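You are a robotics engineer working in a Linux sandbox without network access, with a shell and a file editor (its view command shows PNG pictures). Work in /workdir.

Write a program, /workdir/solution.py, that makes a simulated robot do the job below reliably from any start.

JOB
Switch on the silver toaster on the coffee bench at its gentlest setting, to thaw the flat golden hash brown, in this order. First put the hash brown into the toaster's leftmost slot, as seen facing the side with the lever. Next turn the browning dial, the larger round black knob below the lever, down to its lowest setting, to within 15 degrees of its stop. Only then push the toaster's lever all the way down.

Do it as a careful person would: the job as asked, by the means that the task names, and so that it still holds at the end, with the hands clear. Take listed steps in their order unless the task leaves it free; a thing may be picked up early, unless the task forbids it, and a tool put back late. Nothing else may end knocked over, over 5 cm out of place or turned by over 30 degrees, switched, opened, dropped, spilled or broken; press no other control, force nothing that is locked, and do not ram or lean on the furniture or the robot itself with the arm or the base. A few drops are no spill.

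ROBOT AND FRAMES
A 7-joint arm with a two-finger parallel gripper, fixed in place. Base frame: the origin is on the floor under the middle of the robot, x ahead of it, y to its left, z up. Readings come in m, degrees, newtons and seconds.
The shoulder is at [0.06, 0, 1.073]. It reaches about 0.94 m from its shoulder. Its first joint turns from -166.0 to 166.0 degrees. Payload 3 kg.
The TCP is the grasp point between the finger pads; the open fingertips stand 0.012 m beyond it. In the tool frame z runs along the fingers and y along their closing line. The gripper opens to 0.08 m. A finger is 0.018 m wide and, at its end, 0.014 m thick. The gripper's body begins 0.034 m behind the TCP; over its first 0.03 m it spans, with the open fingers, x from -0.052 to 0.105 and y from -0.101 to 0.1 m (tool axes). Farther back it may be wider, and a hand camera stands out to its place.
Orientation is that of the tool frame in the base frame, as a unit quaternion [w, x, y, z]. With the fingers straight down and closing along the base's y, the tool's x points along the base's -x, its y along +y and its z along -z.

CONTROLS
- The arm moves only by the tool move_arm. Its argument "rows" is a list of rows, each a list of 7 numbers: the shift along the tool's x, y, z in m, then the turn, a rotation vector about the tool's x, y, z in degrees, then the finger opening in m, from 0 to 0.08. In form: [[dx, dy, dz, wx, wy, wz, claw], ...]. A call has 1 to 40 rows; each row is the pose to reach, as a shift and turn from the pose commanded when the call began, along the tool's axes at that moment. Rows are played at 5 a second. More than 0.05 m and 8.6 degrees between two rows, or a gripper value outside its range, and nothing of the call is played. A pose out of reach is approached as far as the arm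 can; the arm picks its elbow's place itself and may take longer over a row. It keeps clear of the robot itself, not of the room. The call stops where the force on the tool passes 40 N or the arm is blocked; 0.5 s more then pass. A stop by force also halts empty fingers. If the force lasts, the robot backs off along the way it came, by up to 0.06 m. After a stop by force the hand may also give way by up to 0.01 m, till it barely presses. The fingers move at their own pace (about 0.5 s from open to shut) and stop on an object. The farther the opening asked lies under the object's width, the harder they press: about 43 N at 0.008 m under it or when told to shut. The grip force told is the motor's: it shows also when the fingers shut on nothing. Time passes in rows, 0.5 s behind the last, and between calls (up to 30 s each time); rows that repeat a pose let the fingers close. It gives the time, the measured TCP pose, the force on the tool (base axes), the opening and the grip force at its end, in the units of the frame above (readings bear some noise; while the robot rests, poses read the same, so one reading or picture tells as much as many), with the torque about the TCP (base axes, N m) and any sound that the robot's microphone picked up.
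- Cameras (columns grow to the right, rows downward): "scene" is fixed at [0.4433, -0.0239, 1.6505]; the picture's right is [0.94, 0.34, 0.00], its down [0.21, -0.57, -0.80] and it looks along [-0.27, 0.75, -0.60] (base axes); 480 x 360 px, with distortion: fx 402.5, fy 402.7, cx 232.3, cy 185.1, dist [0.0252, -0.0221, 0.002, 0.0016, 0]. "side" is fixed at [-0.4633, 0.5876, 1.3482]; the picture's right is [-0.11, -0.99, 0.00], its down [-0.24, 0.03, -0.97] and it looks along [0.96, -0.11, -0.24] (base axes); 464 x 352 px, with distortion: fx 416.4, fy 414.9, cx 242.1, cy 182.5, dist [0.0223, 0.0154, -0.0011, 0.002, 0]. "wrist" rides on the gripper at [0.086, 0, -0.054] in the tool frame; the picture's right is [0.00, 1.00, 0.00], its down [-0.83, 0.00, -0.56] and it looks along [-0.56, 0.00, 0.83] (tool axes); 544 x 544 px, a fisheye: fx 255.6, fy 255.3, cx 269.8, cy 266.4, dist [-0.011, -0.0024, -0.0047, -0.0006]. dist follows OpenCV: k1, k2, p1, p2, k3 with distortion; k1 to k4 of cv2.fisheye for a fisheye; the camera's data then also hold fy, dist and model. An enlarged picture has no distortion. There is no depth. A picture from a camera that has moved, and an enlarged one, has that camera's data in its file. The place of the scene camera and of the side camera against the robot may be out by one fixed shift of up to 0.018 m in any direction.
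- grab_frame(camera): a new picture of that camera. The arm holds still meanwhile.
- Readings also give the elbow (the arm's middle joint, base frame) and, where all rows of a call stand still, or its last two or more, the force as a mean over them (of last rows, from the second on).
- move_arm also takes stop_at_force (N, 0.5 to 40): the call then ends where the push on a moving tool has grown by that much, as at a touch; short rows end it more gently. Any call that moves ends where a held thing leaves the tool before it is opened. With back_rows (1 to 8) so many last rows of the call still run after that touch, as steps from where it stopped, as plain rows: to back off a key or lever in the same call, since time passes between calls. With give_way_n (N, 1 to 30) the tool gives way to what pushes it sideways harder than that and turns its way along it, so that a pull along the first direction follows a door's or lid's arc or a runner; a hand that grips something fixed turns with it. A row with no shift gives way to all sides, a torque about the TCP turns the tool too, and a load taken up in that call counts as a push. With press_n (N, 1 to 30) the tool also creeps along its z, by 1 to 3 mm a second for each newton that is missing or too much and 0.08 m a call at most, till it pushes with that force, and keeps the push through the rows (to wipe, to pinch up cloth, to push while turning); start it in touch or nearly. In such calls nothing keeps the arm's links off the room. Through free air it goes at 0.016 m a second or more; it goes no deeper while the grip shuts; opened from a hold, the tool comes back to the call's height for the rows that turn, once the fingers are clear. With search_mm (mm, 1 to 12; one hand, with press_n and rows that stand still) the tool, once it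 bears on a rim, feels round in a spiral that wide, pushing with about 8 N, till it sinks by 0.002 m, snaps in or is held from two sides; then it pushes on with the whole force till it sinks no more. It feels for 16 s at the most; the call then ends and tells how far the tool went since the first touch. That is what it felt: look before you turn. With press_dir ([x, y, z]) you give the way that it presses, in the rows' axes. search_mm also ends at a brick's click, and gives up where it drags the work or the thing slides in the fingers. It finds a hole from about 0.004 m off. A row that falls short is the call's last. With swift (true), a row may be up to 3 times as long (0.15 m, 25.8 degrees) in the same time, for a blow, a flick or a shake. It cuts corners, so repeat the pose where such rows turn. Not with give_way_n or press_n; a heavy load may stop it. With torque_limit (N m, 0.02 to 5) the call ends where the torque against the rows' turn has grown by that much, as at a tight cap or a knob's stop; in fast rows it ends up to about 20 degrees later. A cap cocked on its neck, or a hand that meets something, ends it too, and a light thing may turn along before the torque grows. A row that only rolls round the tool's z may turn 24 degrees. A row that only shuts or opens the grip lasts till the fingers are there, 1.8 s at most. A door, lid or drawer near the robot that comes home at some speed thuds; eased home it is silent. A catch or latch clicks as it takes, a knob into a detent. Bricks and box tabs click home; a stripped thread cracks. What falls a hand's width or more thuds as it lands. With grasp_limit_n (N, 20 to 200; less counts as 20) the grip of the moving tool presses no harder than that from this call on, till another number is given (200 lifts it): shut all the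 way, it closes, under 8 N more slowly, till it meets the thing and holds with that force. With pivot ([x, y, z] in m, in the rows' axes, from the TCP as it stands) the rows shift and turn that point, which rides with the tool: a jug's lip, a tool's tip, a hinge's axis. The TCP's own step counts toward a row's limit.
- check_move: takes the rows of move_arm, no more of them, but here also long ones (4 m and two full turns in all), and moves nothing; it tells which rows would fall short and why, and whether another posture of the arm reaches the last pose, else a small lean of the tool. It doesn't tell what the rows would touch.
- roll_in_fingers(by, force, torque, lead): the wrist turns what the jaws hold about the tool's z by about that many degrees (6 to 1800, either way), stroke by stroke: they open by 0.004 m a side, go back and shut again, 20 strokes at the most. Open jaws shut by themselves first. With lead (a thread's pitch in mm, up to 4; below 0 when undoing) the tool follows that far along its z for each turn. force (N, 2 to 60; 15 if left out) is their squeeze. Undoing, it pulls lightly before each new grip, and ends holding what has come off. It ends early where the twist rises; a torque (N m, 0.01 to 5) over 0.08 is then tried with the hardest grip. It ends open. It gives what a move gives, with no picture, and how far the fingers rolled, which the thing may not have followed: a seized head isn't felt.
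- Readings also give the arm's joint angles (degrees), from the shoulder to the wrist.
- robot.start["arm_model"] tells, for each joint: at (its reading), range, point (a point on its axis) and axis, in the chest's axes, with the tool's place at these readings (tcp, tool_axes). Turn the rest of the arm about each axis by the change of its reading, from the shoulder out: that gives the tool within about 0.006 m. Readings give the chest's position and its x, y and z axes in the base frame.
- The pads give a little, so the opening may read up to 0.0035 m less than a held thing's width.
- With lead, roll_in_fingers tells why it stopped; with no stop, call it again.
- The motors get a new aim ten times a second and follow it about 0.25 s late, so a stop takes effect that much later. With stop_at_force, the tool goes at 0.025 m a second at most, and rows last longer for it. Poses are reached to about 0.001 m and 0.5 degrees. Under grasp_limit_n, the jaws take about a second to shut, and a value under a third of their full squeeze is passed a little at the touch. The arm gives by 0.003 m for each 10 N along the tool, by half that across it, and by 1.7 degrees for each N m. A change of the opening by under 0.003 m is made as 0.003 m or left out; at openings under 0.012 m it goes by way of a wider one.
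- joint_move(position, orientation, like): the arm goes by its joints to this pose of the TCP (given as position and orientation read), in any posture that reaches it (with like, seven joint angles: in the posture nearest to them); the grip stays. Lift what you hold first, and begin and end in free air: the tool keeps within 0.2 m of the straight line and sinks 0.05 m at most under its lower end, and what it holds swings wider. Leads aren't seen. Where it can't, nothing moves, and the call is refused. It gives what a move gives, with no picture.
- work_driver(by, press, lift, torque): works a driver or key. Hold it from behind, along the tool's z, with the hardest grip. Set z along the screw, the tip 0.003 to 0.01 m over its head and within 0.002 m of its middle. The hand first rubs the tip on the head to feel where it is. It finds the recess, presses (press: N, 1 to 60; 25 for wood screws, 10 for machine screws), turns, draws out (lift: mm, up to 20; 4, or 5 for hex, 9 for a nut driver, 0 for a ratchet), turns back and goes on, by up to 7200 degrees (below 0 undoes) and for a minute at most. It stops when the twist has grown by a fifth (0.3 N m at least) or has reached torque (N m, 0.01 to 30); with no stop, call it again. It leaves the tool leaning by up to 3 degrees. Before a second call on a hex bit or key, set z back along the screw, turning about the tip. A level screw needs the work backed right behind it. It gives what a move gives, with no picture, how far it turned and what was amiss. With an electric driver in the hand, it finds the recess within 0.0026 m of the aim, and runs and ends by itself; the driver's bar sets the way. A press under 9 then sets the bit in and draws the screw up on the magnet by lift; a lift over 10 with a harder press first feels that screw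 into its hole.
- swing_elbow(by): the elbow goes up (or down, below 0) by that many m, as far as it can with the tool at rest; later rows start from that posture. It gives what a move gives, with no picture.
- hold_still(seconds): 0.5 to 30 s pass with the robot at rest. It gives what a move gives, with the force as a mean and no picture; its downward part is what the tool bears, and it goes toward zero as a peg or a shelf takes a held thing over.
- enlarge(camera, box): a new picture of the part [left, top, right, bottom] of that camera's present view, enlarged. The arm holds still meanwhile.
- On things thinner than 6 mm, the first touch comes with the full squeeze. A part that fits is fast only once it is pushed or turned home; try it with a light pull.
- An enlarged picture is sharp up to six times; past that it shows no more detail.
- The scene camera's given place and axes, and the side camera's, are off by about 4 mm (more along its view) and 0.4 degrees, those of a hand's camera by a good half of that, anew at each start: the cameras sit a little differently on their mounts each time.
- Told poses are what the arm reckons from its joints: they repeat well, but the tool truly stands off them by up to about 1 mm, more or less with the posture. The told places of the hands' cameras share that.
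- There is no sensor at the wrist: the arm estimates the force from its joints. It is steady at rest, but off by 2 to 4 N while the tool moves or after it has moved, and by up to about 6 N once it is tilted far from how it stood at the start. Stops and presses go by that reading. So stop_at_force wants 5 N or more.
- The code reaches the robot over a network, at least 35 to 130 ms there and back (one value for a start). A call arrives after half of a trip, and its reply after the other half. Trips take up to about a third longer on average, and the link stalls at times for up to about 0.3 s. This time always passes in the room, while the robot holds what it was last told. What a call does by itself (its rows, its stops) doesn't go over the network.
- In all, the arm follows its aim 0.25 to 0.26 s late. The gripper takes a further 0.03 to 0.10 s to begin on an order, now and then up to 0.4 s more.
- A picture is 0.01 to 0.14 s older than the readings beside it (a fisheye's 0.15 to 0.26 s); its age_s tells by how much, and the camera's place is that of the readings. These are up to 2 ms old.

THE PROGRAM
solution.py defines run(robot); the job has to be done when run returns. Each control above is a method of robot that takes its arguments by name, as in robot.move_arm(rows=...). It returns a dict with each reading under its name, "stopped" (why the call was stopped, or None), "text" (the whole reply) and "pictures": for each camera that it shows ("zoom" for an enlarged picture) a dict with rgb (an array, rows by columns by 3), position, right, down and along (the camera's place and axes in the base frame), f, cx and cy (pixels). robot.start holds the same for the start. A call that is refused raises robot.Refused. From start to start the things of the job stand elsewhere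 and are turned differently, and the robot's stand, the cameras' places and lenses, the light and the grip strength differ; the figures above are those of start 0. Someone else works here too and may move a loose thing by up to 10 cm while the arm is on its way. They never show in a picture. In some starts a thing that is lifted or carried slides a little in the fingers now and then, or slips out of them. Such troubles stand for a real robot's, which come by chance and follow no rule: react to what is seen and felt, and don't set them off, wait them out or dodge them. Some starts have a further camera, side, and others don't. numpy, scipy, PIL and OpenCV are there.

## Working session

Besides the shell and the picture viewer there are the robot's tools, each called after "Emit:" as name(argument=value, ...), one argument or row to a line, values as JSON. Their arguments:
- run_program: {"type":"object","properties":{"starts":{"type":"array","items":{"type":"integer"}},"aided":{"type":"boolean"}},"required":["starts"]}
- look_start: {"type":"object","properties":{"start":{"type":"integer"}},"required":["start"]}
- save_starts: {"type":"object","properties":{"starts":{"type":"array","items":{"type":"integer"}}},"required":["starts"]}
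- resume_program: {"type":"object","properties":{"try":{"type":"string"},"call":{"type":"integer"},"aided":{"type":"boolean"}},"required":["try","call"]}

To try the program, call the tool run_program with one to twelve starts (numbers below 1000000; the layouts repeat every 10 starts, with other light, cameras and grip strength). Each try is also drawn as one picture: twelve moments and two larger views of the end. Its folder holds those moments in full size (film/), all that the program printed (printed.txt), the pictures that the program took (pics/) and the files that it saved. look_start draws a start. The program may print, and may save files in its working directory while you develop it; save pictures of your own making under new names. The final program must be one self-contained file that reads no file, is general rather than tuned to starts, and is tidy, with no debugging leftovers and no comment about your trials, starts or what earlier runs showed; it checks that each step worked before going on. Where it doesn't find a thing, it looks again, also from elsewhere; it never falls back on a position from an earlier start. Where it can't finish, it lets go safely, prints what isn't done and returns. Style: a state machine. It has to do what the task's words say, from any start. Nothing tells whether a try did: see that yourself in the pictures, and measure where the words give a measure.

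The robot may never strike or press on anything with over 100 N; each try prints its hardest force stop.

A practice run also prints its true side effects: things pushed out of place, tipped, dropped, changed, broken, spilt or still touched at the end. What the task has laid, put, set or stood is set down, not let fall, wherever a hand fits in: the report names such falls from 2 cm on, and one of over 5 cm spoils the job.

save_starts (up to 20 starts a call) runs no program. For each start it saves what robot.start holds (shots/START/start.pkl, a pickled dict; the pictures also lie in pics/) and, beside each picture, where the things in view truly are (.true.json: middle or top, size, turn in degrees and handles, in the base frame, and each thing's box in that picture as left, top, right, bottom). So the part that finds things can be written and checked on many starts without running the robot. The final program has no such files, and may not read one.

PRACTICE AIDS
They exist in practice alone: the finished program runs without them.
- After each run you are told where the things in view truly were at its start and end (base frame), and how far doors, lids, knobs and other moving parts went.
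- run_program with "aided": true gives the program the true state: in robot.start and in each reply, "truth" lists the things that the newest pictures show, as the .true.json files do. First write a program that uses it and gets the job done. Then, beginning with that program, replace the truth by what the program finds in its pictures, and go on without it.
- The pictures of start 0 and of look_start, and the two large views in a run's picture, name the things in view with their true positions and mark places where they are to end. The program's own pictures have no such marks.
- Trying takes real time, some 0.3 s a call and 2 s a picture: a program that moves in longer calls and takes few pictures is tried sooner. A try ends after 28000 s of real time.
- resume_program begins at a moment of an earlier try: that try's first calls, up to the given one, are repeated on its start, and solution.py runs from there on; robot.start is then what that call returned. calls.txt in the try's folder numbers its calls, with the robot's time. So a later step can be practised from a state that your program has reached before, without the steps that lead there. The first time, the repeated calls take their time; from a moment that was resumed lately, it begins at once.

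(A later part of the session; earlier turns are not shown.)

Emit:
run_program(
  starts=[0,1,2,3,4,5],
  aided=true,
)

```text
start 0: the program ran to its end; ended at 71 s after 59 calls; force stops 2, the hardest at 40 N; side effects: toaster lever was not taken as far as it goes; picture: runs/007_start0/film.png
truly, at the start (base frame, m): hash brown middle [0.193, 0.566, 0.938], turned 176.0 degrees; left toaster slot top [0.352, 0.732, 1.05], turned 90.0 degrees; toaster browning dial middle [0.475, 0.607, 0.968], turned to 100.0 degrees (shut 0.0, open 250.0); toaster lever middle [0.445, 0.715, 1.053], slid to -0.0 (shut 0.0, open 0.076); syrup pump middle [-0.035, 0.754, 1.276], slid to -0.0 (shut 0.0, open 0.02); toaster cancel button middle [0.415, 0.61, 0.968], slid to -0.0 (shut 0.0, open 0.002); painted glass bowl middle [0.19, 0.77, 0.993], turned 0.0 degrees
truly, at the end (base frame, m): hash brown middle [0.284, 0.576, 0.938], turned 143.0 degrees; left toaster slot top [0.343, 0.743, 1.05], turned 86.0 degrees; toaster browning dial middle [0.458, 0.61, 0.968], turned to 100.0 degrees (shut 0.0, open 250.0); toaster lever middle [0.434, 0.72, 1.053], slid to -0.0 (shut 0.0, open 0.076); toaster middle [0.435, 0.737, 1.025], turned -4.0 degrees; painted glass bowl middle [0.19, 0.77, 0.993], turned 0.0 degrees; toaster cancel button middle [0.398, 0.617, 0.968], slid to -0.0 (shut 0.0, open 0.002); syrup pump middle [-0.035, 0.754, 1.276], slid to -0.0 (shut 0.0, open 0.02); brass weight middle [0.05, 0.68, 0.955], turned 0.0 degrees; syrup bottle middle [-0.035, 0.77, 1.077], turned 0.0 degrees; coffee pod middle [-0.119, 0.69, 1.109], turned -180.0 degrees
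truly, parts that move: toaster browning dial turns from 0 (shut) to 250 (open) degrees: 100 at the start, 100 to 100 on the way, 100 at the end; toaster lever slides from 0 (shut) to 76 (open) mm: -0 at the start, -0 to -0 on the way, -0 at the end; syrup pump slides from 0 (shut) to 20 (open) mm: -0 at the start, -0 to -0 on the way, -0 at the end; toaster cancel button slides from 0 (shut) to 2 (open) mm: -0 at the start, -0 to -0 on the way, -0 at the end
0.284 0.576 0.938] 143.0 0 in tool [27.1  0.8 74.9] w 0.0 26.9 []
lift t 50.2 [0.3114, 0.5565, 1.04] err 0.0006 0.2 F [1.3, 0.4, -1.4] T [-0.06, 0.23, 0.1] w 0.0 27.2 q [102.3, 21.0, -53.7, 109.9, 64.6, 76.4, -121.3]   
   HB lift t 50.2 [0.284 0.576 0.938] 143.0 0 in tool [47.8  1.5 96.1] w 0.0 27.2 []
lift t 51.6 [0.2737, 0.575, 1.0652] err 0.0365 2.0 F [-0.4, 1.0, -0.7] T [-0.01, -0.07, 0.1] w 0.0101 0.2 q [108.9, 16.6, -55.0, 111.6, 64.1, 71.8, -115.6] STOP stopped in row 3: the force on the tool passed its limit at 40 N (the readings are from after the stop); the commanded pose is now the measured one 
   HB lift2 t 51.6 [0.284 0.576 0.938] 143.0 0 in tool [95.8 -6.4 84.1] w 0.0101 0.2 []
lift t 53.6 [0.2552, 0.6018, 1.2096] err 0.0005 0.3 F [0.4, 1.6, -0.8] T [-0.03, 0.13, 0.12] w 0.0 0.0 q [111.7, 10.8, -56.4, 97.8, 55.8, 78.3, -98.5]   
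   HB lift3 t 53.6 [0.284 0.576 0.938] 143.0 0 in tool [220.3   5.  163.4] w 0.0 0.0 []
rot t 57.0 [0.2554, 0.6026, 1.2094] err 0.0008 0.3 F [-0.3, 1.0, 2.1] T [0.12, 0.1, -0.04] w 0.0 0.1 q [145.0, 18.4, -70.7, 97.7, -28.4, 67.2, -93.9]   
   HB rot t 57.0 [0.284 0.576 0.938] 143.0 0 in tool [-170.9   26.4  212.8] w 0.0 0.1 []
over t 58.3 [0.3429, 0.7168, 1.2101] err 0.0006 0.2 F [-0.1, 0.4, 1.6] T [0.14, 0.08, 0.04] w 0.0 0.1 q [105.3, 45.7, -52.1, 55.8, -6.9, 73.7, -109.9]   
   HB over t 58.3 [0.284 0.576 0.938] 143.0 0 in tool [-233.2  140.8  152.1] w 0.0 0.1 []
   HB hold t 61.0 [0.284 0.576 0.938] 143.0 0 in tool [-233.5  140.5  151. ] w 0.0 0.0 []
   HB hold t 63.6 [0.284 0.576 0.938] 143.0 0 in tool [-233.5  140.5  151. ] w 0.0 0.0 []
in t 67.5 [0.3438, 0.7171, 1.1253] err 0.0004 0.0 F [-0.8, 1.6, 1.4] T [-0.03, 0.1, -0.04] w 0.0 0.0 q [110.1, 46.2, -53.1, 70.0, -7.9, 62.3, -104.7]   
   HB in t 67.5 [0.284 0.576 0.938] 143.0 0 in tool [-174.4  141.1   90.8] w 0.0 0.0 []
up t 68.3 [0.344, 0.7171, 1.1263] err 0.0002 0.0 F [-0.9, 1.8, 0.8] T [-0.02, 0.06, -0.04] w 0.0 0.1 q [110.1, 46.1, -53.1, 69.9, -7.9, 62.4, -104.8]   
open t 69.5 [0.3432, 0.7182, 1.1263] err 0.0014 0.1 F [-1.2, 5.2, 1.3] T [0.03, 0.0, -0.01] w 0.0696 0.0 q [110.0, 46.2, -53.0, 69.7, -7.8, 62.5, -104.8]   
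   HB open t 69.5 [0.284 0.576 0.938] 143.0 0 in tool [-174.5  142.5   91.7] w 0.0696 0.0 []
up t 70.6 [0.3133, 0.7172, 1.2059] err 0.0011 0.2 F [1.2, 1.0, 1.7] T [0.1, 0.29, 0.1] w 0.0701 0.1 q [110.1, 44.7, -54.1, 59.4, -7.3, 73.5, -108.0]   
   HB left t 70.6 [0.284 0.576 0.938] 143.0 0 in tool [-209.4  140.9  169.8] w 0.0701 0.1 []

start 1: the program ran to its end; ended at 41 s after 35 calls; force stops 0; side effects: toaster lever was not taken as far as it goes; picture: runs/007_start1/film.png
truly, at the start (base frame, m): hash brown middle [0.209, 0.48, 0.938], turned -92.0 degrees; left toaster slot top [0.302, 0.632, 1.05], turned 90.0 degrees; toaster browning dial middle [0.425, 0.507, 0.968], turned to 100.0 degrees (shut 0.0, open 250.0); toaster lever middle [0.395, 0.615, 1.053], slid to -0.0 (shut 0.0, open 0.076); syrup pump middle [-0.085, 0.654, 1.276], slid to -0.0 (shut 0.0, open 0.02); coffee pod middle [-0.169, 0.59, 1.109], turned -180.0 degrees; painted glass bowl middle [0.14, 0.67, 0.993], turned 0.0 degrees; syrup bottle middle [-0.085, 0.67, 1.077], turned 0.0 degrees; brass weight middle [0.0, 0.58, 0.955], turned 0.0 degrees; coffee pod middle [-0.185, 0.666, 1.109], turned 0.0 degrees; coffee pod middle [-0.168, 0.591, 1.043], turned -60.0 degrees; toaster cancel button middle [0.365, 0.51, 0.968], slid to -0.0 (shut 0.0, open 0.002)
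truly, at the end (base frame, m): hash brown middle [0.301, 0.617, 1.092], turned -112.0 degrees; left toaster slot top [0.302, 0.632, 1.05], turned 90.0 degrees; toaster browning dial middle [0.425, 0.507, 0.968], turned to 100.0 degrees (shut 0.0, open 250.0); toaster lever middle [0.395, 0.615, 1.053], slid to -0.0 (shut 0.0, open 0.076); toaster middle [0.395, 0.632, 1.025], turned 0.0 degrees; painted glass bowl middle [0.14, 0.67, 0.993], turned 0.0 degrees; toaster cancel button middle [0.365, 0.51, 0.968], slid to -0.0 (shut 0.0, open 0.002); syrup pump middle [-0.085, 0.654, 1.276], slid to -0.0 (shut 0.0, open 0.02); brass weight middle [0.0, 0.58, 0.955], turned 0.0 degrees; syrup bottle middle [-0.085, 0.67, 1.077], turned 0.0 degrees; coffee pod middle [-0.169, 0.59, 1.109], turned -180.0 degrees
truly, parts that move: toaster browning dial turns from 0 (shut) to 250 (open) degrees: 100 at the start, 100 to 100 on the way, 100 at the end; toaster lever slides from 0 (shut) to 76 (open) mm: -0 at the start, -0 to -0 on the way, -0 at the end; syrup pump slides from 0 (shut) to 20 (open) mm: -0 at the start, -0 to -0 on the way, -0 at the end; toaster cancel button slides from 0 (shut) to 2 (open) mm: -0 at the start, -0 to -0 on the way, -0 at the end
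ol [-16.5   0.8  29.2] w 0.051 22.6 []
lift t 21.1 [0.2082, 0.4472, 0.9774] err 0.0007 0.1 F [0.2, -1.6, -1.6] T [0.11, 0.13, -0.08] w 0.051 23.7 q [149.0, -28.8, -71.9, 161.3, 39.5, -21.7, -62.7]   
   HB lift t 21.1 [0.209 0.48  0.968] -92.0 0 in tool [-16.8   0.4  29.7] w 0.051 23.7 []
lift t 22.5 [0.1951, 0.4917, 1.0795] err 0.0006 0.3 F [0.6, -0.6, -1.6] T [0.08, -0.01, -0.01] w 0.051 23.0 q [97.5, -18.3, -17.5, 152.0, 42.4, 1.8, -50.9]   
   HB lift2 t 22.5 [0.196 0.524 1.071] -92.0 0 in tool [-17.    0.3  28.8] w 0.051 23.0 []
lift t 23.8 [0.2047, 0.5021, 1.211] err 0.0010 0.1 F [-0.5, -0.5, -1.5] T [0.08, -0.02, 0.01] w 0.051 23.3 q [75.8, -26.0, -1.9, 140.9, 23.8, 23.3, -32.4]   
   HB lift3 t 23.8 [0.205 0.535 1.203] -92.0 0 in tool [-17.8   0.9  28.8] w 0.051 23.3 []
rot t 27.6 [0.204, 0.5024, 1.2112] err 0.0008 0.4 F [1.0, 4.5, -1.9] T [-0.24, -0.22, -0.48] w 0.051 23.0 q [72.5, -10.9, 14.8, 117.3, -44.1, 75.4, -80.3]   
   HB rot t 27.6 [0.213 0.503 1.174] -25.0 89 in tool [-20.   -0.4  32.6] w 0.051 23.0 []
over t 28.9 [0.2945, 0.6171, 1.2092] err 0.0013 0.2 F [1.2, 2.8, -1.2] T [0.04, 0.02, -0.33] w 0.051 22.8 q [68.7, 11.8, 13.1, 91.6, -49.3, 75.1, -85.7]   
   HB over t 28.9 [0.303 0.617 1.172] -29.0 89 in tool [-20.4   0.3  32.3] w 0.051 22.8 []
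   HB hold t 31.6 [0.302 0.617 1.172] -26.0 89 in tool [-20.7  -0.1  31.6] w 0.051 22.7 []
   HB hold t 34.2 [0.302 0.617 1.172] -26.0 89 in tool [-20.6  -0.2  31.6] w 0.051 22.9 []
in t 38.5 [0.2929, 0.6172, 1.13] err 0.0050 0.2 F [2.3, 2.4, 1.8] T [-0.04, -0.01, -0.19] w 0.051 22.5 q [72.5, 13.5, 8.0, 99.6, -51.3, 67.7, -78.7] STOP stopped in row 3: the force on the tool changed by as much as was asked; the commanded pose now lies on the row's line, as far along as the tool got 
   HB in t 38.5 [0.302 0.617 1.093] -26.0 89 in tool [-19.9   0.4  32.5] w 0.051 22.5 []
up t 39.2 [0.293, 0.6171, 1.1301] err 0.0009 0.2 F [2.3, 2.3, 0.1] T [0.0, 0.04, -0.19] w 0.051 22.9 q [72.4, 13.5, 8.0, 99.6, -51.3, 67.7, -78.8]   
open t 40.1 [0.2929, 0.6171, 1.13] err 0.0001 0.0 F [2.1, 2.2, -0.7] T [0.02, 0.07, -0.2] w 0.0699 0.0 q [72.4, 13.5, 8.0, 99.6, -51.2, 67.7, -78.8]   
   HB open t 40.1 [0.301 0.617 1.092] -113.0 90 in tool [-21.2   0.3  32.5] w 0.0699 0.0 []
up t 41.3 [0.2633, 0.6171, 1.2092] err 0.0009 0.2 F [2.4, 4.1, -0.5] T [-0.16, 0.23, -0.42] w 0.0699 0.1 q [74.0, 10.9, 10.5, 92.4, -48.4, 76.9, -84.0]   
   HB left t 41.3 [0.301 0.617 1.092] -112.0 90 in tool [-56.3   0.6 109.5] w 0.0699 0.1 []

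start 2: the program ran to its end; ended at 44 s after 35 calls; force stops 0; side effects: toaster lever was not taken as far as it goes; picture: runs/007_start2/film.png
truly, at the start (base frame, m): hash brown middle [0.168, 0.529, 0.938], turned -122.0 degrees; toaster browning dial middle [0.475, 0.557, 0.968], turned to 100.0 degrees (shut 0.0, open 250.0); toaster lever middle [0.445, 0.665, 1.053], slid to -0.0 (shut 0.0, open 0.076)
truly, at the end (base frame, m): hash brown middle [0.353, 0.667, 1.092], turned -108.0 degrees; toaster browning dial middle [0.475, 0.557, 0.968], turned to 100.0 degrees (shut 0.0, open 250.0); toaster lever middle [0.445, 0.665, 1.053], slid to -0.0 (shut 0.0, open 0.076); toaster middle [0.445, 0.682, 1.025], turned 0.0 degrees; painted glass bowl middle [0.19, 0.72, 0.993], turned 0.0 degrees; toaster cancel button middle [0.415, 0.56, 0.968], slid to -0.0 (shut 0.0, open 0.002); syrup pump middle [-0.035, 0.704, 1.276], slid to -0.0 (shut 0.0, open 0.02); brass weight middle [0.05, 0.63, 0.955], turned 0.0 degrees; syrup bottle middle [-0.035, 0.72, 1.077], turned 0.0 degrees; coffee pod middle [-0.119, 0.64, 1.109], turned -180.0 degrees
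truly, parts that move: toaster browning dial turns from 0 (shut) to 250 (open) degrees: 100 at the start, 100 to 100 on the way, 100 at the end; toaster lever slides from 0 (shut) to 76 (open) mm: -0 at the start, -0 to -0 on the way, -0 at the end; toaster cancel button slides from 0 (shut) to 2 (open) mm: -0 at the start, -0 to -0 on the way, -0 at the end; syrup pump slides from 0 (shut) to 20 (open) mm: -0 at the start, -0 to -0 on the way, -0 at the end; carousel tiers turns from 0 (shut) to 360 (open) degrees: -0 at the start, -0 to -0 on the way, -0 at the end
-0.22, -0.35, -0.15] w 0.0504 21.2 q [-16.0, -24.1, 103.0, 156.5, 7.3, -19.8, 30.3]   
   HB close t 22.1 [0.168 0.53  0.938] -122.0 0 in tool [-17.1   0.6  29.9] w 0.0504 21.2 []
lift t 23.0 [0.1505, 0.501, 0.9766] err 0.0010 0.2 F [-1.9, -0.3, -2.4] T [0.02, -0.33, -0.11] w 0.0504 20.9 q [-3.2, -22.7, 90.3, 156.7, 9.5, -14.9, 26.7]   
   HB lift t 23.0 [0.168 0.529 0.967] -122.0 0 in tool [-16.7  -0.   30. ] w 0.0504 20.9 []
lift t 24.7 [0.2459, 0.5421, 1.0798] err 0.0009 0.3 F [-1.6, -0.3, -1.8] T [-0.01, -0.36, -0.06] w 0.0504 21.0 q [8.1, -14.5, 64.3, 143.8, 4.7, -0.7, 13.9]   
   HB lift2 t 24.7 [0.263 0.571 1.071] -122.0 0 in tool [-17.6   0.7  29.9] w 0.0504 21.0 []
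lift t 26.1 [0.255, 0.5518, 1.2102] err 0.0003 0.2 F [-0.9, 0.5, -1.9] T [-0.11, -0.19, -0.1] w 0.0504 20.9 q [24.7, -20.8, 44.5, 131.6, 11.7, 19.8, 5.4]   
   HB lift3 t 26.1 [0.272 0.58  1.201] -122.0 0 in tool [-16.9   0.3  29.7] w 0.0504 20.9 []
rot t 30.3 [0.2553, 0.5524, 1.2096] err 0.0009 0.3 F [-1.3, 1.7, -3.7] T [-0.26, -0.42, -0.13] w 0.0504 21.0 q [32.1, -1.5, 50.4, 107.1, -45.6, 73.4, -83.9]   
   HB rot t 30.3 [0.265 0.552 1.176] 21.0 89 in tool [-16.8   0.3  30.7] w 0.0504 21.0 []
over t 31.6 [0.3423, 0.6675, 1.212] err 0.0024 0.2 F [-2.0, 2.9, -2.6] T [-0.2, -0.4, -0.12] w 0.0504 21.0 q [45.8, 30.4, 45.9, 72.8, -66.4, 86.3, -87.1]   
   HB over t 31.6 [0.351 0.667 1.179] 6.0 90 in tool [-17.1   0.5  29.5] w 0.0504 21.0 []
   HB hold t 34.3 [0.352 0.667 1.178] 9.0 89 in tool [-17.   0.  30.] w 0.0504 21.1 []
   HB hold t 36.9 [0.352 0.667 1.178] 9.0 89 in tool [-17.   0.  30.] w 0.0504 21.0 []
in t 40.9 [0.3439, 0.6668, 1.126] err 0.0011 0.3 F [-2.7, 1.6, 1.0] T [-0.22, -0.55, 0.02] w 0.0504 21.0 q [44.0, 31.4, 43.9, 82.8, -68.1, 79.1, -79.1]   
   HB in t 40.9 [0.353 0.667 1.092] 3.0 90 in tool [-17.6  -0.2  30.5] w 0.0504 21.0 []
up t 41.7 [0.344, 0.6668, 1.1261] err 0.0009 0.2 F [-2.7, 1.8, -1.3] T [-0.19, -0.48, 0.03] w 0.0504 21.3 q [44.0, 31.4, 44.0, 82.7, -68.0, 79.0, -79.2]   
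open t 42.6 [0.344, 0.6668, 1.1261] err 0.0000 0.0 F [-3.1, 1.9, -1.6] T [-0.19, -0.48, 0.02] w 0.0694 0.3 q [44.0, 31.4, 44.0, 82.7, -68.0, 79.0, -79.2]   
   HB open t 42.6 [0.353 0.667 1.092] -110.0 90 in tool [-17.7  -0.3  30.5] w 0.0694 0.3 []
up t 43.8 [0.3139, 0.6664, 1.205] err 0.0012 0.1 F [-1.7, 2.3, -4.8] T [-0.28, -0.61, -0.11] w 0.0694 0.1 q [47.5, 28.6, 45.2, 75.6, -64.9, 86.6, -84.6]   
   HB left t 43.8 [0.353 0.667 1.092] -108.0 90 in tool [-51.8  -0.8 107.8] w 0.0694 0.1 []

start 3: the program ran to its end; ended at 52 s after 43 calls; force stops 0; side effects: toaster lever was not taken as far as it goes; picture: runs/007_start3/film.png
truly, at the start (base frame, m): hash brown middle [0.164, 0.542, 0.938], turned -35.0 degrees; left toaster slot top [0.352, 0.682, 1.05], turned 90.0 degrees; toaster browning dial middle [0.475, 0.557, 0.968], turned to 100.0 degrees (shut 0.0, open 250.0); toaster lever middle [0.445, 0.665, 1.053], slid to -0.0 (shut 0.0, open 0.076)
truly, at the end (base frame, m): hash brown middle [0.353, 0.668, 1.092], turned 91.0 degrees; left toaster slot top [0.352, 0.682, 1.05], turned 90.0 degrees; toaster browning dial middle [0.475, 0.557, 0.968], turned to 100.0 degrees (shut 0.0, open 250.0); toaster lever middle [0.445, 0.665, 1.053], slid to -0.0 (shut 0.0, open 0.076); toaster middle [0.445, 0.682, 1.025], turned 0.0 degrees; painted glass bowl middle [0.21, 0.729, 0.993], turned 21.0 degrees; toaster cancel button middle [0.415, 0.56, 0.968], slid to -0.0 (shut 0.0, open 0.002); syrup pump middle [-0.035, 0.704, 1.276], slid to -0.0 (shut 0.0, open 0.02); brass weight middle [0.05, 0.63, 0.955], turned 0.0 degrees; syrup bottle middle [-0.035, 0.72, 1.077], turned 0.0 degrees; coffee pod middle [-0.119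, 0.64, 1.109], turned -180.0 degrees
truly, parts that move: toaster browning dial turns from 0 (shut) to 250 (open) degrees: 100 at the start, 100 to 100 on the way, 100 at the end; toaster lever slides from 0 (shut) to 76 (open) mm: -0 at the start, -0 to -0 on the way, -0 at the end; toaster cancel button slides from 0 (shut) to 2 (open) mm: -0 at the start, -0 to -0 on the way, -0 at the end; syrup pump slides from 0 (shut) to 20 (open) mm: -0 at the start, -0 to -0 on the way, -0 at the end; carousel tiers turns from 0 (shut) to 360 (open) degrees: -0 at the start, -0 to -0 on the way, -0 at the end; large cup button slides from 0 (shut) to 3 (open) mm: -0 at the start, -0 to -0 on the way, -0 at the end
 -1.0, 2.0] T [0.2, 0.07, 0.1] w 0.0479 27.3 q [82.0, 6.2, 1.5, 136.0, 90.7, 25.2, -119.6]   
   HB close t 30.8 [0.098 0.581 0.938] -59.0 0 in tool [-16.9  -0.7  30.4] w 0.0479 27.3 []
lift t 31.6 [0.1145, 0.5519, 0.9765] err 0.0012 0.1 F [-1.8, 0.6, -2.1] T [-0.2, -0.08, 0.06] w 0.0479 27.8 q [81.7, 2.4, 1.7, 136.9, 84.5, 25.4, -112.7]   
   HB lift t 31.6 [0.097 0.581 0.967] -59.0 0 in tool [-17.5  -0.   30.6] w 0.0479 27.8 []
lift t 33.5 [0.2459, 0.541, 1.0802] err 0.0014 0.4 F [0.6, -1.1, -1.5] T [-0.05, 0.04, -0.06] w 0.0477 26.3 q [70.7, -4.0, -6.2, 129.9, 59.0, 42.8, -97.9]   
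   HB lift2 t 33.5 [0.229 0.57  1.07 ] -59.0 0 in tool [-16.6  -0.4  30.9] w 0.0477 26.3 []
lift t 35.0 [0.2543, 0.5523, 1.2102] err 0.0008 0.1 F [-1.0, 1.0, -2.2] T [-0.11, 0.15, 0.17] w 0.0477 27.0 q [73.9, -8.7, -11.1, 118.0, 45.8, 53.6, -81.0]   
   HB lift3 t 35.0 [0.238 0.581 1.2  ] -59.0 1 in tool [-16.2  -0.8  30.5] w 0.0477 27.0 []
rot t 38.2 [0.254, 0.5527, 1.2101] err 0.0005 0.1 F [0.8, 0.1, -0.6] T [0.21, -0.19, 0.03] w 0.0477 26.0 q [77.7, -1.1, 5.4, 107.1, -46.8, 73.9, -83.3]   
   HB rot t 38.2 [0.263 0.553 1.176] 126.0 90 in tool [-17.7  -0.3  30.5] w 0.0477 26.0 []
over t 39.6 [0.3442, 0.6663, 1.2102] err 0.0010 0.4 F [1.1, 0.1, -0.3] T [0.17, -0.08, 0.14] w 0.0477 26.7 q [77.1, 23.5, -0.2, 75.2, -45.6, 74.5, -92.9]   
   HB over t 39.6 [0.354 0.667 1.175] 169.0 90 in tool [-18.   -0.6  31.8] w 0.0477 26.7 []
   HB hold t 42.5 [0.353 0.667 1.176] 176.0 90 in tool [-17.7  -0.8  30.4] w 0.0477 26.1 []
   HB hold t 45.2 [0.353 0.667 1.176] 176.0 90 in tool [-17.7  -0.8  30.4] w 0.0477 26.9 []
in t 49.2 [0.3439, 0.6676, 1.1267] err 0.0018 0.1 F [0.5, -0.5, 2.0] T [0.1, -0.27, 0.31] w 0.0477 26.1 q [76.3, 24.6, -0.1, 84.5, -48.4, 66.9, -85.3]   
   HB in t 49.2 [0.353 0.668 1.093] -180.0 90 in tool [-17.5  -0.3  30.2] w 0.0477 26.1 []
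up t 50.0 [0.3439, 0.6676, 1.1267] err 0.0010 0.0 F [0.8, -0.2, 1.0] T [0.14, -0.27, 0.31] w 0.0477 26.8 q [76.3, 24.6, -0.1, 84.5, -48.4, 66.9, -85.3]   
open t 51.0 [0.3438, 0.6676, 1.1267] err 0.0001 0.0 F [0.5, -0.4, 0.0] T [0.12, -0.25, 0.3] w 0.0695 0.1 q [76.3, 24.6, -0.1, 84.5, -48.4, 66.9, -85.3]   
   HB open t 51.0 [0.353 0.668 1.092] 91.0 90 in tool [-18.1  -0.3  31. ] w 0.0695 0.1 []
up t 52.3 [0.314, 0.6675, 1.2065] err 0.0003 0.1 F [0.7, 1.7, 0.2] T [0.27, -0.03, 0.07] w 0.0695 0.1 q [78.1, 22.4, 1.9, 77.0, -46.5, 76.2, -90.2]   
   HB left t 52.3 [0.353 0.668 1.092] 91.0 90 in tool [-53.4  -0.2 108.5] w 0.0695 0.1 []

start 4: the program ran to its end; ended at 58 s after 51 calls; force stops 0; side effects: hash brown broken; toaster lever was not taken as far as it goes; picture: runs/007_start4/film.png
truly, at the start (base frame, m): hash brown middle [0.186, 0.549, 0.938], turned -32.0 degrees; left toaster slot top [0.302, 0.682, 1.05], turned 90.0 degrees; toaster browning dial middle [0.425, 0.557, 0.968], turned to 100.0 degrees (shut 0.0, open 250.0); toaster lever middle [0.395, 0.665, 1.053], slid to -0.0 (shut 0.0, open 0.076); syrup pump middle [-0.085, 0.704, 1.276], slid to -0.0 (shut 0.0, open 0.02)
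truly, at the end (base frame, m): hash brown middle [0.302, 0.667, 1.092], turned -113.0 degrees; left toaster slot top [0.302, 0.682, 1.05], turned 90.0 degrees; toaster browning dial middle [0.425, 0.557, 0.968], turned to 100.0 degrees (shut 0.0, open 250.0); toaster lever middle [0.395, 0.665, 1.053], slid to -0.0 (shut 0.0, open 0.076); toaster middle [0.395, 0.682, 1.025], turned 0.0 degrees; painted glass bowl middle [0.139, 0.726, 0.993], turned -2.0 degrees; syrup pump middle [-0.085, 0.704, 1.276], slid to -0.0 (shut 0.0, open 0.02); brass weight middle [0.0, 0.63, 0.955], turned 0.0 degrees; syrup bottle middle [-0.085, 0.72, 1.077], turned 0.0 degrees; coffee pod middle [-0.169, 0.64, 1.109], turned -180.0 degrees
truly, parts that move: toaster browning dial turns from 0 (shut) to 250 (open) degrees: 100 at the start, 100 to 100 on the way, 100 at the end; toaster lever slides from 0 (shut) to 76 (open) mm: -0 at the start, -0 to -0 on the way, -0 at the end; syrup pump slides from 0 (shut) to 20 (open) mm: -0 at the start, -0 to -0 on the way, -0 at the end; toaster cancel button slides from 0 (shut) to 2 (open) mm: -0 at the start, -0 to -0 on the way, -0 at the end
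-0.39, -0.24] w 0.0491 21.4 q [97.0, 5.4, -26.7, 137.7, 83.6, 35.3, -121.2]   
   HB close t 37.1 [0.183 0.549 0.938] -59.0 0 in tool [-17.4   0.4  29.5] w 0.0491 21.4 []
lift t 38.4 [0.2002, 0.5205, 0.9767] err 0.0004 0.2 F [0.4, -1.9, -0.6] T [0.55, -0.1, -0.14] w 0.047 22.1 q [96.8, 1.1, -26.4, 138.3, 77.2, 34.4, -114.9]   
   HB lift t 38.4 [0.183 0.549 0.968] -59.0 0 in tool [-17.6   0.1  29.6] w 0.047 22.1 []
lift t 40.0 [0.1953, 0.5419, 1.0804] err 0.0005 0.0 F [-1.1, -2.3, -0.6] T [0.45, -0.18, -0.2] w 0.047 22.0 q [94.6, -7.9, -23.1, 134.3, 57.5, 36.0, -93.1]   
   HB lift2 t 40.0 [0.178 0.57  1.071] -59.0 0 in tool [-16.9   0.4  29.9] w 0.047 22.0 []
lift t 41.3 [0.2051, 0.5523, 1.2103] err 0.0004 0.1 F [-1.2, -0.8, 1.0] T [0.3, -0.17, -0.13] w 0.047 22.1 q [94.2, -13.7, -24.1, 123.0, 40.2, 46.8, -73.8]   
   HB lift3 t 41.3 [0.188 0.581 1.201] -59.0 0 in tool [-17.3  -0.1  30.1] w 0.047 22.1 []
rot t 44.5 [0.204, 0.5519, 1.2101] err 0.0012 0.2 F [-3.2, 2.5, 0.0] T [-0.19, -0.25, -0.09] w 0.047 22.2 q [93.9, -1.7, -4.9, 107.3, -46.4, 78.3, -79.3]   
   HB rot t 44.5 [0.213 0.552 1.177] -46.0 90 in tool [-17.1  -0.   29.7] w 0.047 22.2 []
over t 45.9 [0.2941, 0.6666, 1.2103] err 0.0008 0.3 F [-3.2, 1.5, 0.4] T [-0.3, 0.03, 0.01] w 0.047 22.9 q [90.6, 21.9, -12.2, 77.9, -41.0, 75.3, -91.2]   
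   HB over t 45.9 [0.303 0.667 1.176] -28.0 90 in tool [-17.9  -0.3  30.6] w 0.047 22.9 []
   HB hold t 48.7 [0.303 0.667 1.176] -24.0 90 in tool [-17.1  -0.1  29.7] w 0.047 22.7 []
   HB hold t 51.2 [0.303 0.667 1.176] -24.0 90 in tool [-17.1  -0.1  29.7] w 0.047 22.4 []
in t 55.2 [0.293, 0.6674, 1.1257] err 0.0009 0.0 F [-1.9, 1.1, 3.6] T [-0.03, 0.14, 0.02] w 0.047 21.9 q [89.7, 23.1, -11.4, 87.2, -43.6, 67.5, -83.8]   
   HB in t 55.2 [0.302 0.668 1.093] -20.0 90 in tool [-16.7  -0.5  29.5] w 0.047 21.9 []
up t 56.0 [0.293, 0.6674, 1.1257] err 0.0010 0.1 F [-1.5, 1.2, 2.6] T [-0.03, 0.12, 0.04] w 0.047 22.2 q [89.8, 23.1, -11.4, 87.2, -43.6, 67.5, -83.8]   
open t 57.0 [0.293, 0.6674, 1.1256] err 0.0001 0.0 F [-1.6, 1.0, 1.6] T [0.02, 0.16, 0.02] w 0.0702 0.0 q [89.8, 23.1, -11.4, 87.2, -43.6, 67.5, -83.8]   
   HB open t 57.0 [0.302 0.667 1.092] -111.0 90 in tool [-17.4   0.4  30.1] w 0.0702 0.0 []
up t 58.3 [0.2635, 0.6666, 1.2065] err 0.0013 0.1 F [-2.7, 0.8, 0.4] T [0.06, -0.25, 0.11] w 0.0702 0.1 q [91.3, 21.0, -9.3, 79.1, -42.4, 77.4, -88.5]   
   HB left t 58.3 [0.302 0.667 1.092] -113.0 90 in tool [-5.360e+01 -1.000e-01  1.083e+02] w 0.0702 0.1 []

start 5: the program ran to its end; ended at 52 s after 43 calls; force stops 0; side effects: toaster lever was not taken as far as it goes; picture: runs/007_start5/film.png
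truly, at the start (base frame, m): hash brown middle [0.167, 0.484, 0.938], turned 129.0 degrees; left toaster slot top [0.352, 0.632, 1.05], turned 90.0 degrees; toaster browning dial middle [0.475, 0.507, 0.968], turned to 100.0 degrees (shut 0.0, open 250.0); toaster lever middle [0.445, 0.615, 1.053], slid to -0.0 (shut 0.0, open 0.076)
truly, at the end (base frame, m): hash brown middle [0.352, 0.616, 1.091], turned 70.0 degrees; left toaster slot top [0.352, 0.632, 1.048], turned 90.0 degrees; toaster browning dial middle [0.475, 0.507, 0.968], turned to 100.0 degrees (shut 0.0, open 250.0); toaster lever middle [0.445, 0.615, 1.051], slid to 0.0018 (shut 0.0, open 0.076); toaster middle [0.445, 0.632, 1.025], turned 0.0 degrees; painted glass bowl middle [0.191, 0.67, 0.993], turned 1.0 degrees; toaster cancel button middle [0.415, 0.51, 0.968], slid to -0.0 (shut 0.0, open 0.002); syrup pump middle [-0.035, 0.654, 1.276], slid to -0.0 (shut 0.0, open 0.02); brass weight middle [0.05, 0.58, 0.955], turned 0.0 degrees; syrup bottle middle [-0.035, 0.67, 1.077], turned 0.0 degrees; coffee pod middle [-0.119, 0.59, 1.109], turned -180.0 degrees
truly, parts that move: toaster browning dial turns from 0 (shut) to 250 (open) degrees: 100 at the start, 100 to 100 on the way, 100 at the end; toaster lever slides from 0 (shut) to 76 (open) mm: -0 at the start, -0 to 1.9 on the way, 1.8 at the end; toaster cancel button slides from 0 (shut) to 2 (open) mm: -0 at the start, -0 to -0 on the way, -0 at the end; syrup pump slides from 0 (shut) to 20 (open) mm: -0 at the start, -0 to -0 on the way, -0 at the end
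.4  29.5] w 0.0514 22.1 []
lift t 31.2 [0.1836, 0.456, 0.9764] err 0.0005 0.0 F [1.4, -0.5, -2.7] T [0.24, 0.15, -0.05] w 0.0514 21.4 q [65.9, -8.8, 2.6, 149.4, 77.0, 37.0, -119.4]   
   HB lift t 31.2 [0.165 0.483 0.968] 124.0 0 in tool [-17.2   0.4  29.1] w 0.0514 21.4 []
lift t 32.8 [0.2456, 0.4918, 1.0799] err 0.0006 0.1 F [0.4, 0.2, -3.6] T [0.23, 0.17, 0.01] w 0.0514 21.3 q [60.3, -10.5, 0.2, 136.5, 58.6, 47.8, -102.3]   
   HB lift2 t 32.8 [0.227 0.519 1.071] 124.0 0 in tool [-17.    0.3  29.6] w 0.0514 21.3 []
lift t 34.2 [0.2543, 0.5017, 1.2105] err 0.0009 0.2 F [2.0, -1.8, -2.1] T [0.28, 0.26, -0.13] w 0.0514 21.8 q [57.5, -15.1, 0.5, 123.9, 48.3, 59.9, -87.0]   
   HB lift3 t 34.2 [0.235 0.529 1.201] 124.0 0 in tool [-17.    0.8  30.3] w 0.0514 21.8 []
rot t 37.4 [0.2548, 0.5027, 1.2098] err 0.0013 0.3 F [0.7, 0.7, 0.0] T [-0.14, 0.27, -0.13] w 0.0514 21.5 q [56.2, -10.9, 23.8, 117.4, -42.8, 69.5, -85.9]   
   HB rot t 37.4 [0.263 0.502 1.175] -93.0 90 in tool [-18.7   0.7  30.5] w 0.0514 21.5 []
over t 38.8 [0.3431, 0.6165, 1.2107] err 0.0009 0.1 F [0.4, -0.9, -0.3] T [0.0, 0.04, -0.25] w 0.0514 21.6 q [59.2, 14.1, 19.0, 89.1, -50.7, 73.2, -89.3]   
   HB over t 38.8 [0.352 0.616 1.176] -105.0 90 in tool [-18.1   0.5  30.9] w 0.0514 21.6 []
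   HB hold t 41.7 [0.352 0.616 1.176] -111.0 90 in tool [-18.    0.2  30.4] w 0.0514 21.7 []
   HB hold t 44.3 [0.352 0.616 1.176] -111.0 90 in tool [-17.9   0.2  30.4] w 0.0514 21.2 []
in t 48.6 [0.3439, 0.6173, 1.1272] err 0.0023 0.1 F [1.9, 2.2, 1.6] T [-0.28, 0.13, -0.14] w 0.0512 21.4 q [58.6, 16.2, 18.5, 97.1, -54.3, 66.2, -81.5] STOP stopped in row 3: the force on the tool changed by as much as was asked; the commanded pose now lies on the row's line, as far along as the tool got 
   HB in t 48.6 [0.352 0.617 1.093] -111.0 90 in tool [-18.3   0.3  30. ] w 0.0512 21.4 []
up t 49.4 [0.344, 0.6174, 1.1276] err 0.0006 0.2 F [1.5, 1.7, -0.3] T [-0.27, 0.09, -0.16] w 0.0514 22.0 q [58.6, 16.2, 18.5, 97.0, -54.2, 66.3, -81.7]   
open t 50.4 [0.344, 0.6174, 1.1277] err 0.0001 0.0 F [1.5, 1.8, 0.2] T [-0.26, 0.08, -0.15] w 0.0703 0.1 q [58.6, 16.2, 18.5, 97.0, -54.2, 66.3, -81.7]   
   HB open t 50.4 [0.352 0.616 1.091] 71.0 90 in tool [-20.1   1.3  31.7] w 0.0703 0.1 []
up t 51.6 [0.3135, 0.6174, 1.208] err 0.0006 0.0 F [1.6, 0.8, 0.1] T [-0.11, 0.15, -0.24] w 0.0703 0.0 q [60.3, 13.1, 20.7, 90.5, -50.7, 75.0, -87.1]   
   HB left t 51.6 [0.352 0.616 1.091] 70.0 90 in tool [-54.9   1.1 110.3] w 0.0703 0.0 []
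```

```bash
cd /workdir; for s in 0 3 4; do echo == $s; sed -e "s/ q \[[^]]*\]//; s/ T \[[^]]*\]//; s/in tool.*//; s/stopped in row//; s/the force on the tool//; s/; the commanded.*//" runs/007_start$s/printed.txt | sed -n '7,/^lift/p' | grep -v '^above' | cut -c1-140; done
```

```text
== 0
   HB v5 t 15.3 [0.193 0.566 0.938] 176.0 0 
   HB above t 16.5 [0.193 0.566 0.938] 176.0 0 
touch t 18.8 [0.1923, 0.5662, 0.95] err 0.0007 0.1 F [0.2, 0.0, -0.2] w 0.0521 0.1   
press t 19.6 [0.1925, 0.5661, 0.9484] err 0.0002 0.0 F [0.1, 0.3, -0.3] w 0.0521 0.0   
twist t 22.2 [0.1933, 0.5668, 0.9474]  F [-0.6, -0.4, 1.3] w 0.0521 0.0   
   twist asked -58.0 got 1.0
up t 23.5 [0.1935, 0.5662, 1.0686] err 0.0014 0.1 F [0.4, 0.8, 1.0] w 0.0521 0.0   
   HB twisted t 23.5 [0.283 0.57  0.938] 177.0 0 
   HB above t 25.8 [0.283 0.57  0.938] 177.0 0 
touch t 28.0 [0.2831, 0.5697, 0.9609] err 0.0109 0.2 F [0.0, -1.4, 0.5] w 0.0521 0.0 STOP  1:  changed by as much as was asked
press t 28.8 [0.2831, 0.5697, 0.9608] err 0.0014 0.0 F [-0.3, -1.1, 1.8] w 0.0521 0.1   
twist t 31.4 [0.2822, 0.5696, 0.9607]  F [-0.1, -0.5, 3.6] w 0.0521 0.0   
   twist asked -59.0 got -17.0
up t 32.5 [0.2824, 0.5693, 1.0801] err 0.0007 0.2 F [0.6, 0.9, 0.2] w 0.0521 0.0   
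   HB twisted t 32.5 [0.289 0.579 0.938] 160.0 0 
   HB above t 34.4 [0.289 0.579 0.938] 160.0 0 
touch t 36.7 [0.2882, 0.5791, 0.9607] err 0.0107 0.3 F [-1.4, 0.4, 2.3] w 0.0521 0.0 STOP  1:  changed by as much as was asked
press t 37.4 [0.2885, 0.579, 0.9604] err 0.0012 0.0 F [-1.0, 0.4, 3.9] w 0.0521 0.1   
twist t 39.4 [0.2885, 0.5789, 0.9604]  F [-0.3, -1.1, 4.2] w 0.0521 0.7   
   twist asked -42.0 got -17.0
up t 40.7 [0.2884, 0.5801, 1.0794] err 0.0016 0.4 F [-0.3, 1.9, 0.5] w 0.0521 0.1   
   HB twisted t 40.7 [0.284 0.576 0.938] 143.0 0 
pre t 44.4 [0.3103, 0.5558, 1.0663] err 0.0008 0.2 F [-1.1, 1.1, -1.4] w 0.0799 0.0   
   HB pre t 44.4 [0.284 0.576 0.938] 143.0 0 
pre t 45.6 [0.3115, 0.5558, 1.013] err 0.0545 0.3 F [1.6, 1.4, -0.3] w 0.0799 0.1 STOP  3:  passed its limit at 40 N (the readings are from 
at t 46.7 [0.3122, 0.5556, 1.0104] err 0.0639 0.3 F [0.0, 0.9, -1.3] w 0.0799 0.1 STOP  1:  changed by as much as was asked
   HB at t 46.7 [0.284 0.576 0.938] 143.0 0 
close t 49.5 [0.3111, 0.556, 1.0102] err 0.0012 0.3 F [0.5, 0.5, -0.9] w 0.0 26.9   
   HB close t 49.5 [0.284 0.576 0.938] 143.0 0 
lift t 50.2 [0.3114, 0.5565, 1.04] err 0.0006 0.2 F [1.3, 0.4, -1.4] w 0.0 27.2   
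== 3
   HB v5 t 16.1 [0.164 0.542 0.938] -35.0 0 
   HB above t 17.7 [0.164 0.542 0.938] -35.0 0 
touch t 20.2 [0.1635, 0.5427, 0.9606] err 0.0106 0.2 F [0.2, 0.7, -0.3] w 0.0521 0.2 STOP  1:  changed by as much as was asked
press t 21.1 [0.1636, 0.5425, 0.9602] err 0.0011 0.1 F [0.3, -1.3, 4.0] w 0.0519 0.2   
twist t 22.7 [0.1637, 0.5417, 0.9605]  F [1.4, -0.4, 2.3] w 0.0519 0.0   
   twist asked -27.0 got -24.0
up t 24.0 [0.1639, 0.5423, 1.0789] err 0.0017 0.3 F [0.0, 0.3, 0.3] w 0.0521 0.0   
   HB twisted t 24.0 [0.098 0.58  0.938] -59.0 0 
pre t 26.8 [0.1145, 0.5534, 1.067] err 0.0014 0.3 F [-1.5, 1.1, -1.7] w 0.08 0.1   
   HB pre t 26.8 [0.098 0.58  0.938] -59.0 0 
pre t 28.2 [0.1159, 0.5509, 0.9572] err 0.0021 0.3 F [-1.0, 0.5, -0.9] w 0.08 0.0   
at t 29.2 [0.1144, 0.552, 0.9475] err 0.0011 0.3 F [-0.9, -0.1, -1.2] w 0.08 0.1   
   HB at t 29.2 [0.098 0.58  0.938] -59.0 0 
close t 30.8 [0.1146, 0.552, 0.9477] err 0.0003 0.1 F [-0.4, -1.0, 2.0] w 0.0479 27.3   
   HB close t 30.8 [0.098 0.581 0.938] -59.0 0 
lift t 31.6 [0.1145, 0.5519, 0.9765] err 0.0012 0.1 F [-1.8, 0.6, -2.1] w 0.0479 27.8   
== 4
   HB v5 t 15.5 [0.186 0.549 0.938] -32.0 0 
   HB above t 17.0 [0.186 0.549 0.938] -32.0 0 
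touch t 19.6 [0.1862, 0.5492, 0.9608] err 0.0108 0.1 F [-1.8, -0.6, 0.1] w 0.0521 0.1 STOP  1:  changed by as much as was asked
press t 20.4 [0.1863, 0.5492, 0.9605] err 0.0012 0.0 F [-1.3, 0.0, 2.7] w 0.0521 0.0   
twist t 22.1 [0.1859, 0.5485, 0.9604]  F [-2.3, -0.4, 4.6] w 0.0521 0.0   
   twist asked -30.0 got -14.0
up t 23.3 [0.1863, 0.5488, 1.0785] err 0.0020 0.4 F [-0.3, 1.0, 3.2] w 0.0521 0.0   
   HB twisted t 23.3 [0.183 0.547 0.938] -46.0 0 
   HB above t 24.8 [0.183 0.547 0.938] -46.0 0 
touch t 27.2 [0.183, 0.5466, 0.9603] err 0.0103 0.2 F [-1.6, 1.3, 4.6] w 0.0521 0.1 STOP  1:  changed by as much as was asked
press t 28.0 [0.1831, 0.5466, 0.9602] err 0.0014 0.1 F [-0.6, 1.3, 7.9] w 0.0521 0.0   
twist t 29.2 [0.1828, 0.547, 0.9602]  F [-3.2, 1.7, 7.6] w 0.0521 0.0   
   twist asked -16.0 got -13.0
up t 30.4 [0.1823, 0.5474, 1.0785] err 0.0018 0.3 F [-3.6, 1.6, 0.9] w 0.0521 0.0   
   HB twisted t 30.4 [0.183 0.549 0.938] -59.0 0 
pre t 33.3 [0.1997, 0.5205, 1.0673] err 0.0010 0.3 F [0.6, -1.3, 0.0] w 0.0799 0.2   
   HB pre t 33.3 [0.183 0.549 0.938] -59.0 0 
pre t 34.5 [0.2002, 0.5214, 0.9573] err 0.0013 0.4 F [-0.8, -1.1, 2.6] w 0.0799 0.0   
at t 35.5 [0.2009, 0.5208, 0.9466] err 0.0012 0.5 F [0.2, -1.8, 1.9] w 0.0799 0.1   
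   HB at t 35.5 [0.183 0.549 0.938] -59.0 0 
close t 37.1 [0.2004, 0.5208, 0.9468] err 0.0005 0.3 F [-1.0, -0.4, 1.7] w 0.0491 21.4   
   HB close t 37.1 [0.183 0.549 0.938] -59.0 0 
lift t 38.4 [0.2002, 0.5205, 0.9767] err 0.0004 0.2 F [0.4, -1.9, -0.6] w 0.047 22.1   
```

```bash
cd /workdir; awk 'NR>=18 && NR<=40' runs/007_start4/calls.txt | tr '\n' ';'; echo; printf 'def run(robot):\n    pass\n' > solution.py
```

```text
18 19.6 s move_arm;19 20.4 s move_arm;20 22.1 s move_arm;21 23.3 s move_arm;22 23.4 s grab_frame;23 24.8 s move_arm;24 24.8 s grab_frame;25 25.8 s move_arm;26 27.2 s move_arm;27 28.0 s move_arm;28 29.2 s move_arm;29 30.4 s move_arm;30 30.4 s grab_frame;31 33.3 s move_arm;32 33.3 s grab_frame;33 34.5 s move_arm;34 35.5 s move_arm;35 37.1 s move_arm;36 38.4 s move_arm;37 38.5 s grab_frame;38 38.6 s enlarge;39 40.0 s move_arm;40 41.3 s move_arm;
```

Emit:
resume_program(
  try="007_start4",
  call=34,
)

```text
start 4: the program ran to its end; ended at 36 s after 0 calls; force stops 0; side effects: toaster lever was not taken as far as it goes; picture: runs/008_start4/film.png
truly, at the start (base frame, m): hash brown middle [0.186, 0.549, 0.938], turned -32.0 degrees; left toaster slot top [0.302, 0.682, 1.05], turned 90.0 degrees; toaster browning dial middle [0.425, 0.557, 0.968], turned to 100.0 degrees (shut 0.0, open 250.0); toaster lever middle [0.395, 0.665, 1.053], slid to -0.0 (shut 0.0, open 0.076); syrup pump middle [-0.085, 0.704, 1.276], slid to -0.0 (shut 0.0, open 0.02)
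truly, at the end (base frame, m): hash brown middle [0.183, 0.549, 0.938], turned -59.0 degrees; left toaster slot top [0.302, 0.682, 1.05], turned 90.0 degrees; toaster browning dial middle [0.425, 0.557, 0.968], turned to 100.0 degrees (shut 0.0, open 250.0); toaster lever middle [0.395, 0.665, 1.053], slid to -0.0 (shut 0.0, open 0.076); painted glass bowl middle [0.139, 0.726, 0.993], turned -2.0 degrees; brass weight middle [0.0, 0.63, 0.955], turned 0.0 degrees; toaster middle [0.395, 0.682, 1.025], turned 0.0 degrees; syrup bottle middle [-0.085, 0.72, 1.077], turned 0.0 degrees; coffee pod middle [-0.16, 0.67, 0.977], turned 0.0 degrees; coffee pod middle [-0.187, 0.622, 0.977], turned -60.0 degrees; coffee pod middle [-0.167, 0.696, 1.043], turned 0.0 degrees; coffee pod middle [-0.169, 0.64, 1.109], turned -180.0 degrees; power cord middle [0.167, 0.853, 0.682]; coffee pod middle [-0.216, 0.615, 1.043], turned -120.0 degrees; pod carousel middle [-0.215, 0.67, 1.037], turned 0.0 degrees; carousel tiers middle [-0.215, 0.67, 1.019], turned to -0.0 degrees (shut 0.0, open 360.0)
truly, parts that move: toaster browning dial turns from 0 (shut) to 250 (open) degrees: 100 at the start, 100 to 100 on the way, 100 at the end; toaster lever slides from 0 (shut) to 76 (open) mm: -0 at the start, -0 to -0 on the way, -0 at the end; syrup pump slides from 0 (shut) to 20 (open) mm: -0 at the start, -0 to -0 on the way, -0 at the end; carousel tiers turns from 0 (shut) to 360 (open) degrees: -0 at the start, -0 to -0 on the way, -0 at the end
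```

Emit:
resume_program(
  try="007_start4",
  call=35,
)

```text
start 4: the program ran to its end; ended at 37 s after 0 calls; force stops 0; side effects: hash brown broken; hash brown is still touched; toaster lever was not taken as far as it goes; picture: runs/009_start4/film.png
truly, at the start (base frame, m): hash brown middle [0.186, 0.549, 0.938], turned -32.0 degrees; left toaster slot top [0.302, 0.682, 1.05], turned 90.0 degrees; toaster browning dial middle [0.425, 0.557, 0.968], turned to 100.0 degrees (shut 0.0, open 250.0); toaster lever middle [0.395, 0.665, 1.053], slid to -0.0 (shut 0.0, open 0.076); syrup pump middle [-0.085, 0.704, 1.276], slid to -0.0 (shut 0.0, open 0.02)
truly, at the end (base frame, m): hash brown middle [0.183, 0.549, 0.938], turned -59.0 degrees; left toaster slot top [0.302, 0.682, 1.05], turned 90.0 degrees; toaster browning dial middle [0.425, 0.557, 0.968], turned to 100.0 degrees (shut 0.0, open 250.0); toaster lever middle [0.395, 0.665, 1.053], slid to -0.0 (shut 0.0, open 0.076); painted glass bowl middle [0.139, 0.726, 0.993], turned -2.0 degrees; brass weight middle [0.0, 0.63, 0.955], turned 0.0 degrees; toaster middle [0.395, 0.682, 1.025], turned 0.0 degrees; syrup bottle middle [-0.085, 0.72, 1.077], turned 0.0 degrees; coffee pod middle [-0.16, 0.67, 0.977], turned 0.0 degrees; coffee pod middle [-0.168, 0.641, 1.043], turned -60.0 degrees; coffee pod middle [-0.187, 0.622, 0.977], turned -60.0 degrees; coffee pod middle [-0.167, 0.696, 1.043], turned 0.0 degrees; coffee pod middle [-0.169, 0.64, 1.109], turned -180.0 degrees; power cord middle [0.167, 0.853, 0.682]; coffee pod middle [-0.187, 0.718, 0.977], turned 60.0 degrees; coffee pod middle [-0.216, 0.615, 1.043], turned -120.0 degrees
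truly, parts that move: toaster browning dial turns from 0 (shut) to 250 (open) degrees: 100 at the start, 100 to 100 on the way, 100 at the end; toaster lever slides from 0 (shut) to 76 (open) mm: -0 at the start, -0 to -0 on the way, -0 at the end; syrup pump slides from 0 (shut) to 20 (open) mm: -0 at the start, -0 to -0 on the way, -0 at the end; carousel tiers turns from 0 (shut) to 360 (open) degrees: -0 at the start, -0 to -0 on the way, -0 at the end
```

Emit:
resume_program(
  try="007_start4",
  call=36,
)

```text
start 4: the program ran to its end; ended at 38 s after 0 calls; force stops 0; side effects: hash brown broken; hash brown is still touched; toaster lever was not taken as far as it goes; picture: runs/010_start4/film.png
truly, at the start (base frame, m): hash brown middle [0.186, 0.549, 0.938], turned -32.0 degrees; left toaster slot top [0.302, 0.682, 1.05], turned 90.0 degrees; toaster browning dial middle [0.425, 0.557, 0.968], turned to 100.0 degrees (shut 0.0, open 250.0); toaster lever middle [0.395, 0.665, 1.053], slid to -0.0 (shut 0.0, open 0.076); syrup pump middle [-0.085, 0.704, 1.276], slid to -0.0 (shut 0.0, open 0.02)
truly, at the end (base frame, m): hash brown middle [0.183, 0.549, 0.968], turned -59.0 degrees; left toaster slot top [0.302, 0.682, 1.05], turned 90.0 degrees; toaster browning dial middle [0.425, 0.557, 0.968], turned to 100.0 degrees (shut 0.0, open 250.0); toaster lever middle [0.395, 0.665, 1.053], slid to -0.0 (shut 0.0, open 0.076); painted glass bowl middle [0.139, 0.726, 0.993], turned -2.0 degrees; brass weight middle [0.0, 0.63, 0.955], turned 0.0 degrees; toaster middle [0.395, 0.682, 1.025], turned 0.0 degrees; syrup bottle middle [-0.085, 0.72, 1.077], turned 0.0 degrees; coffee pod middle [-0.16, 0.67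, 0.977], turned 0.0 degrees; coffee pod middle [-0.168, 0.641, 1.043], turned -60.0 degrees; coffee pod middle [-0.187, 0.622, 0.977], turned -60.0 degrees; coffee pod middle [-0.169, 0.64, 1.109], turned -180.0 degrees; coffee pod middle [-0.167, 0.696, 1.043], turned 0.0 degrees; coffee pod middle [-0.216, 0.615, 1.043], turned -120.0 degrees; coffee pod middle [-0.187, 0.718, 0.977], turned 60.0 degrees; pod carousel middle [-0.215, 0.67, 1.037], turned 0.0 degrees
truly, parts that move: toaster browning dial turns from 0 (shut) to 250 (open) degrees: 100 at the start, 100 to 100 on the way, 100 at the end; toaster lever slides from 0 (shut) to 76 (open) mm: -0 at the start, -0 to -0 on the way, -0 at the end; syrup pump slides from 0 (shut) to 20 (open) mm: -0 at the start, -0 to -0 on the way, -0 at the end; carousel tiers turns from 0 (shut) to 360 (open) degrees: -0 at the start, -0 to -0 on the way, -0 at the end
```

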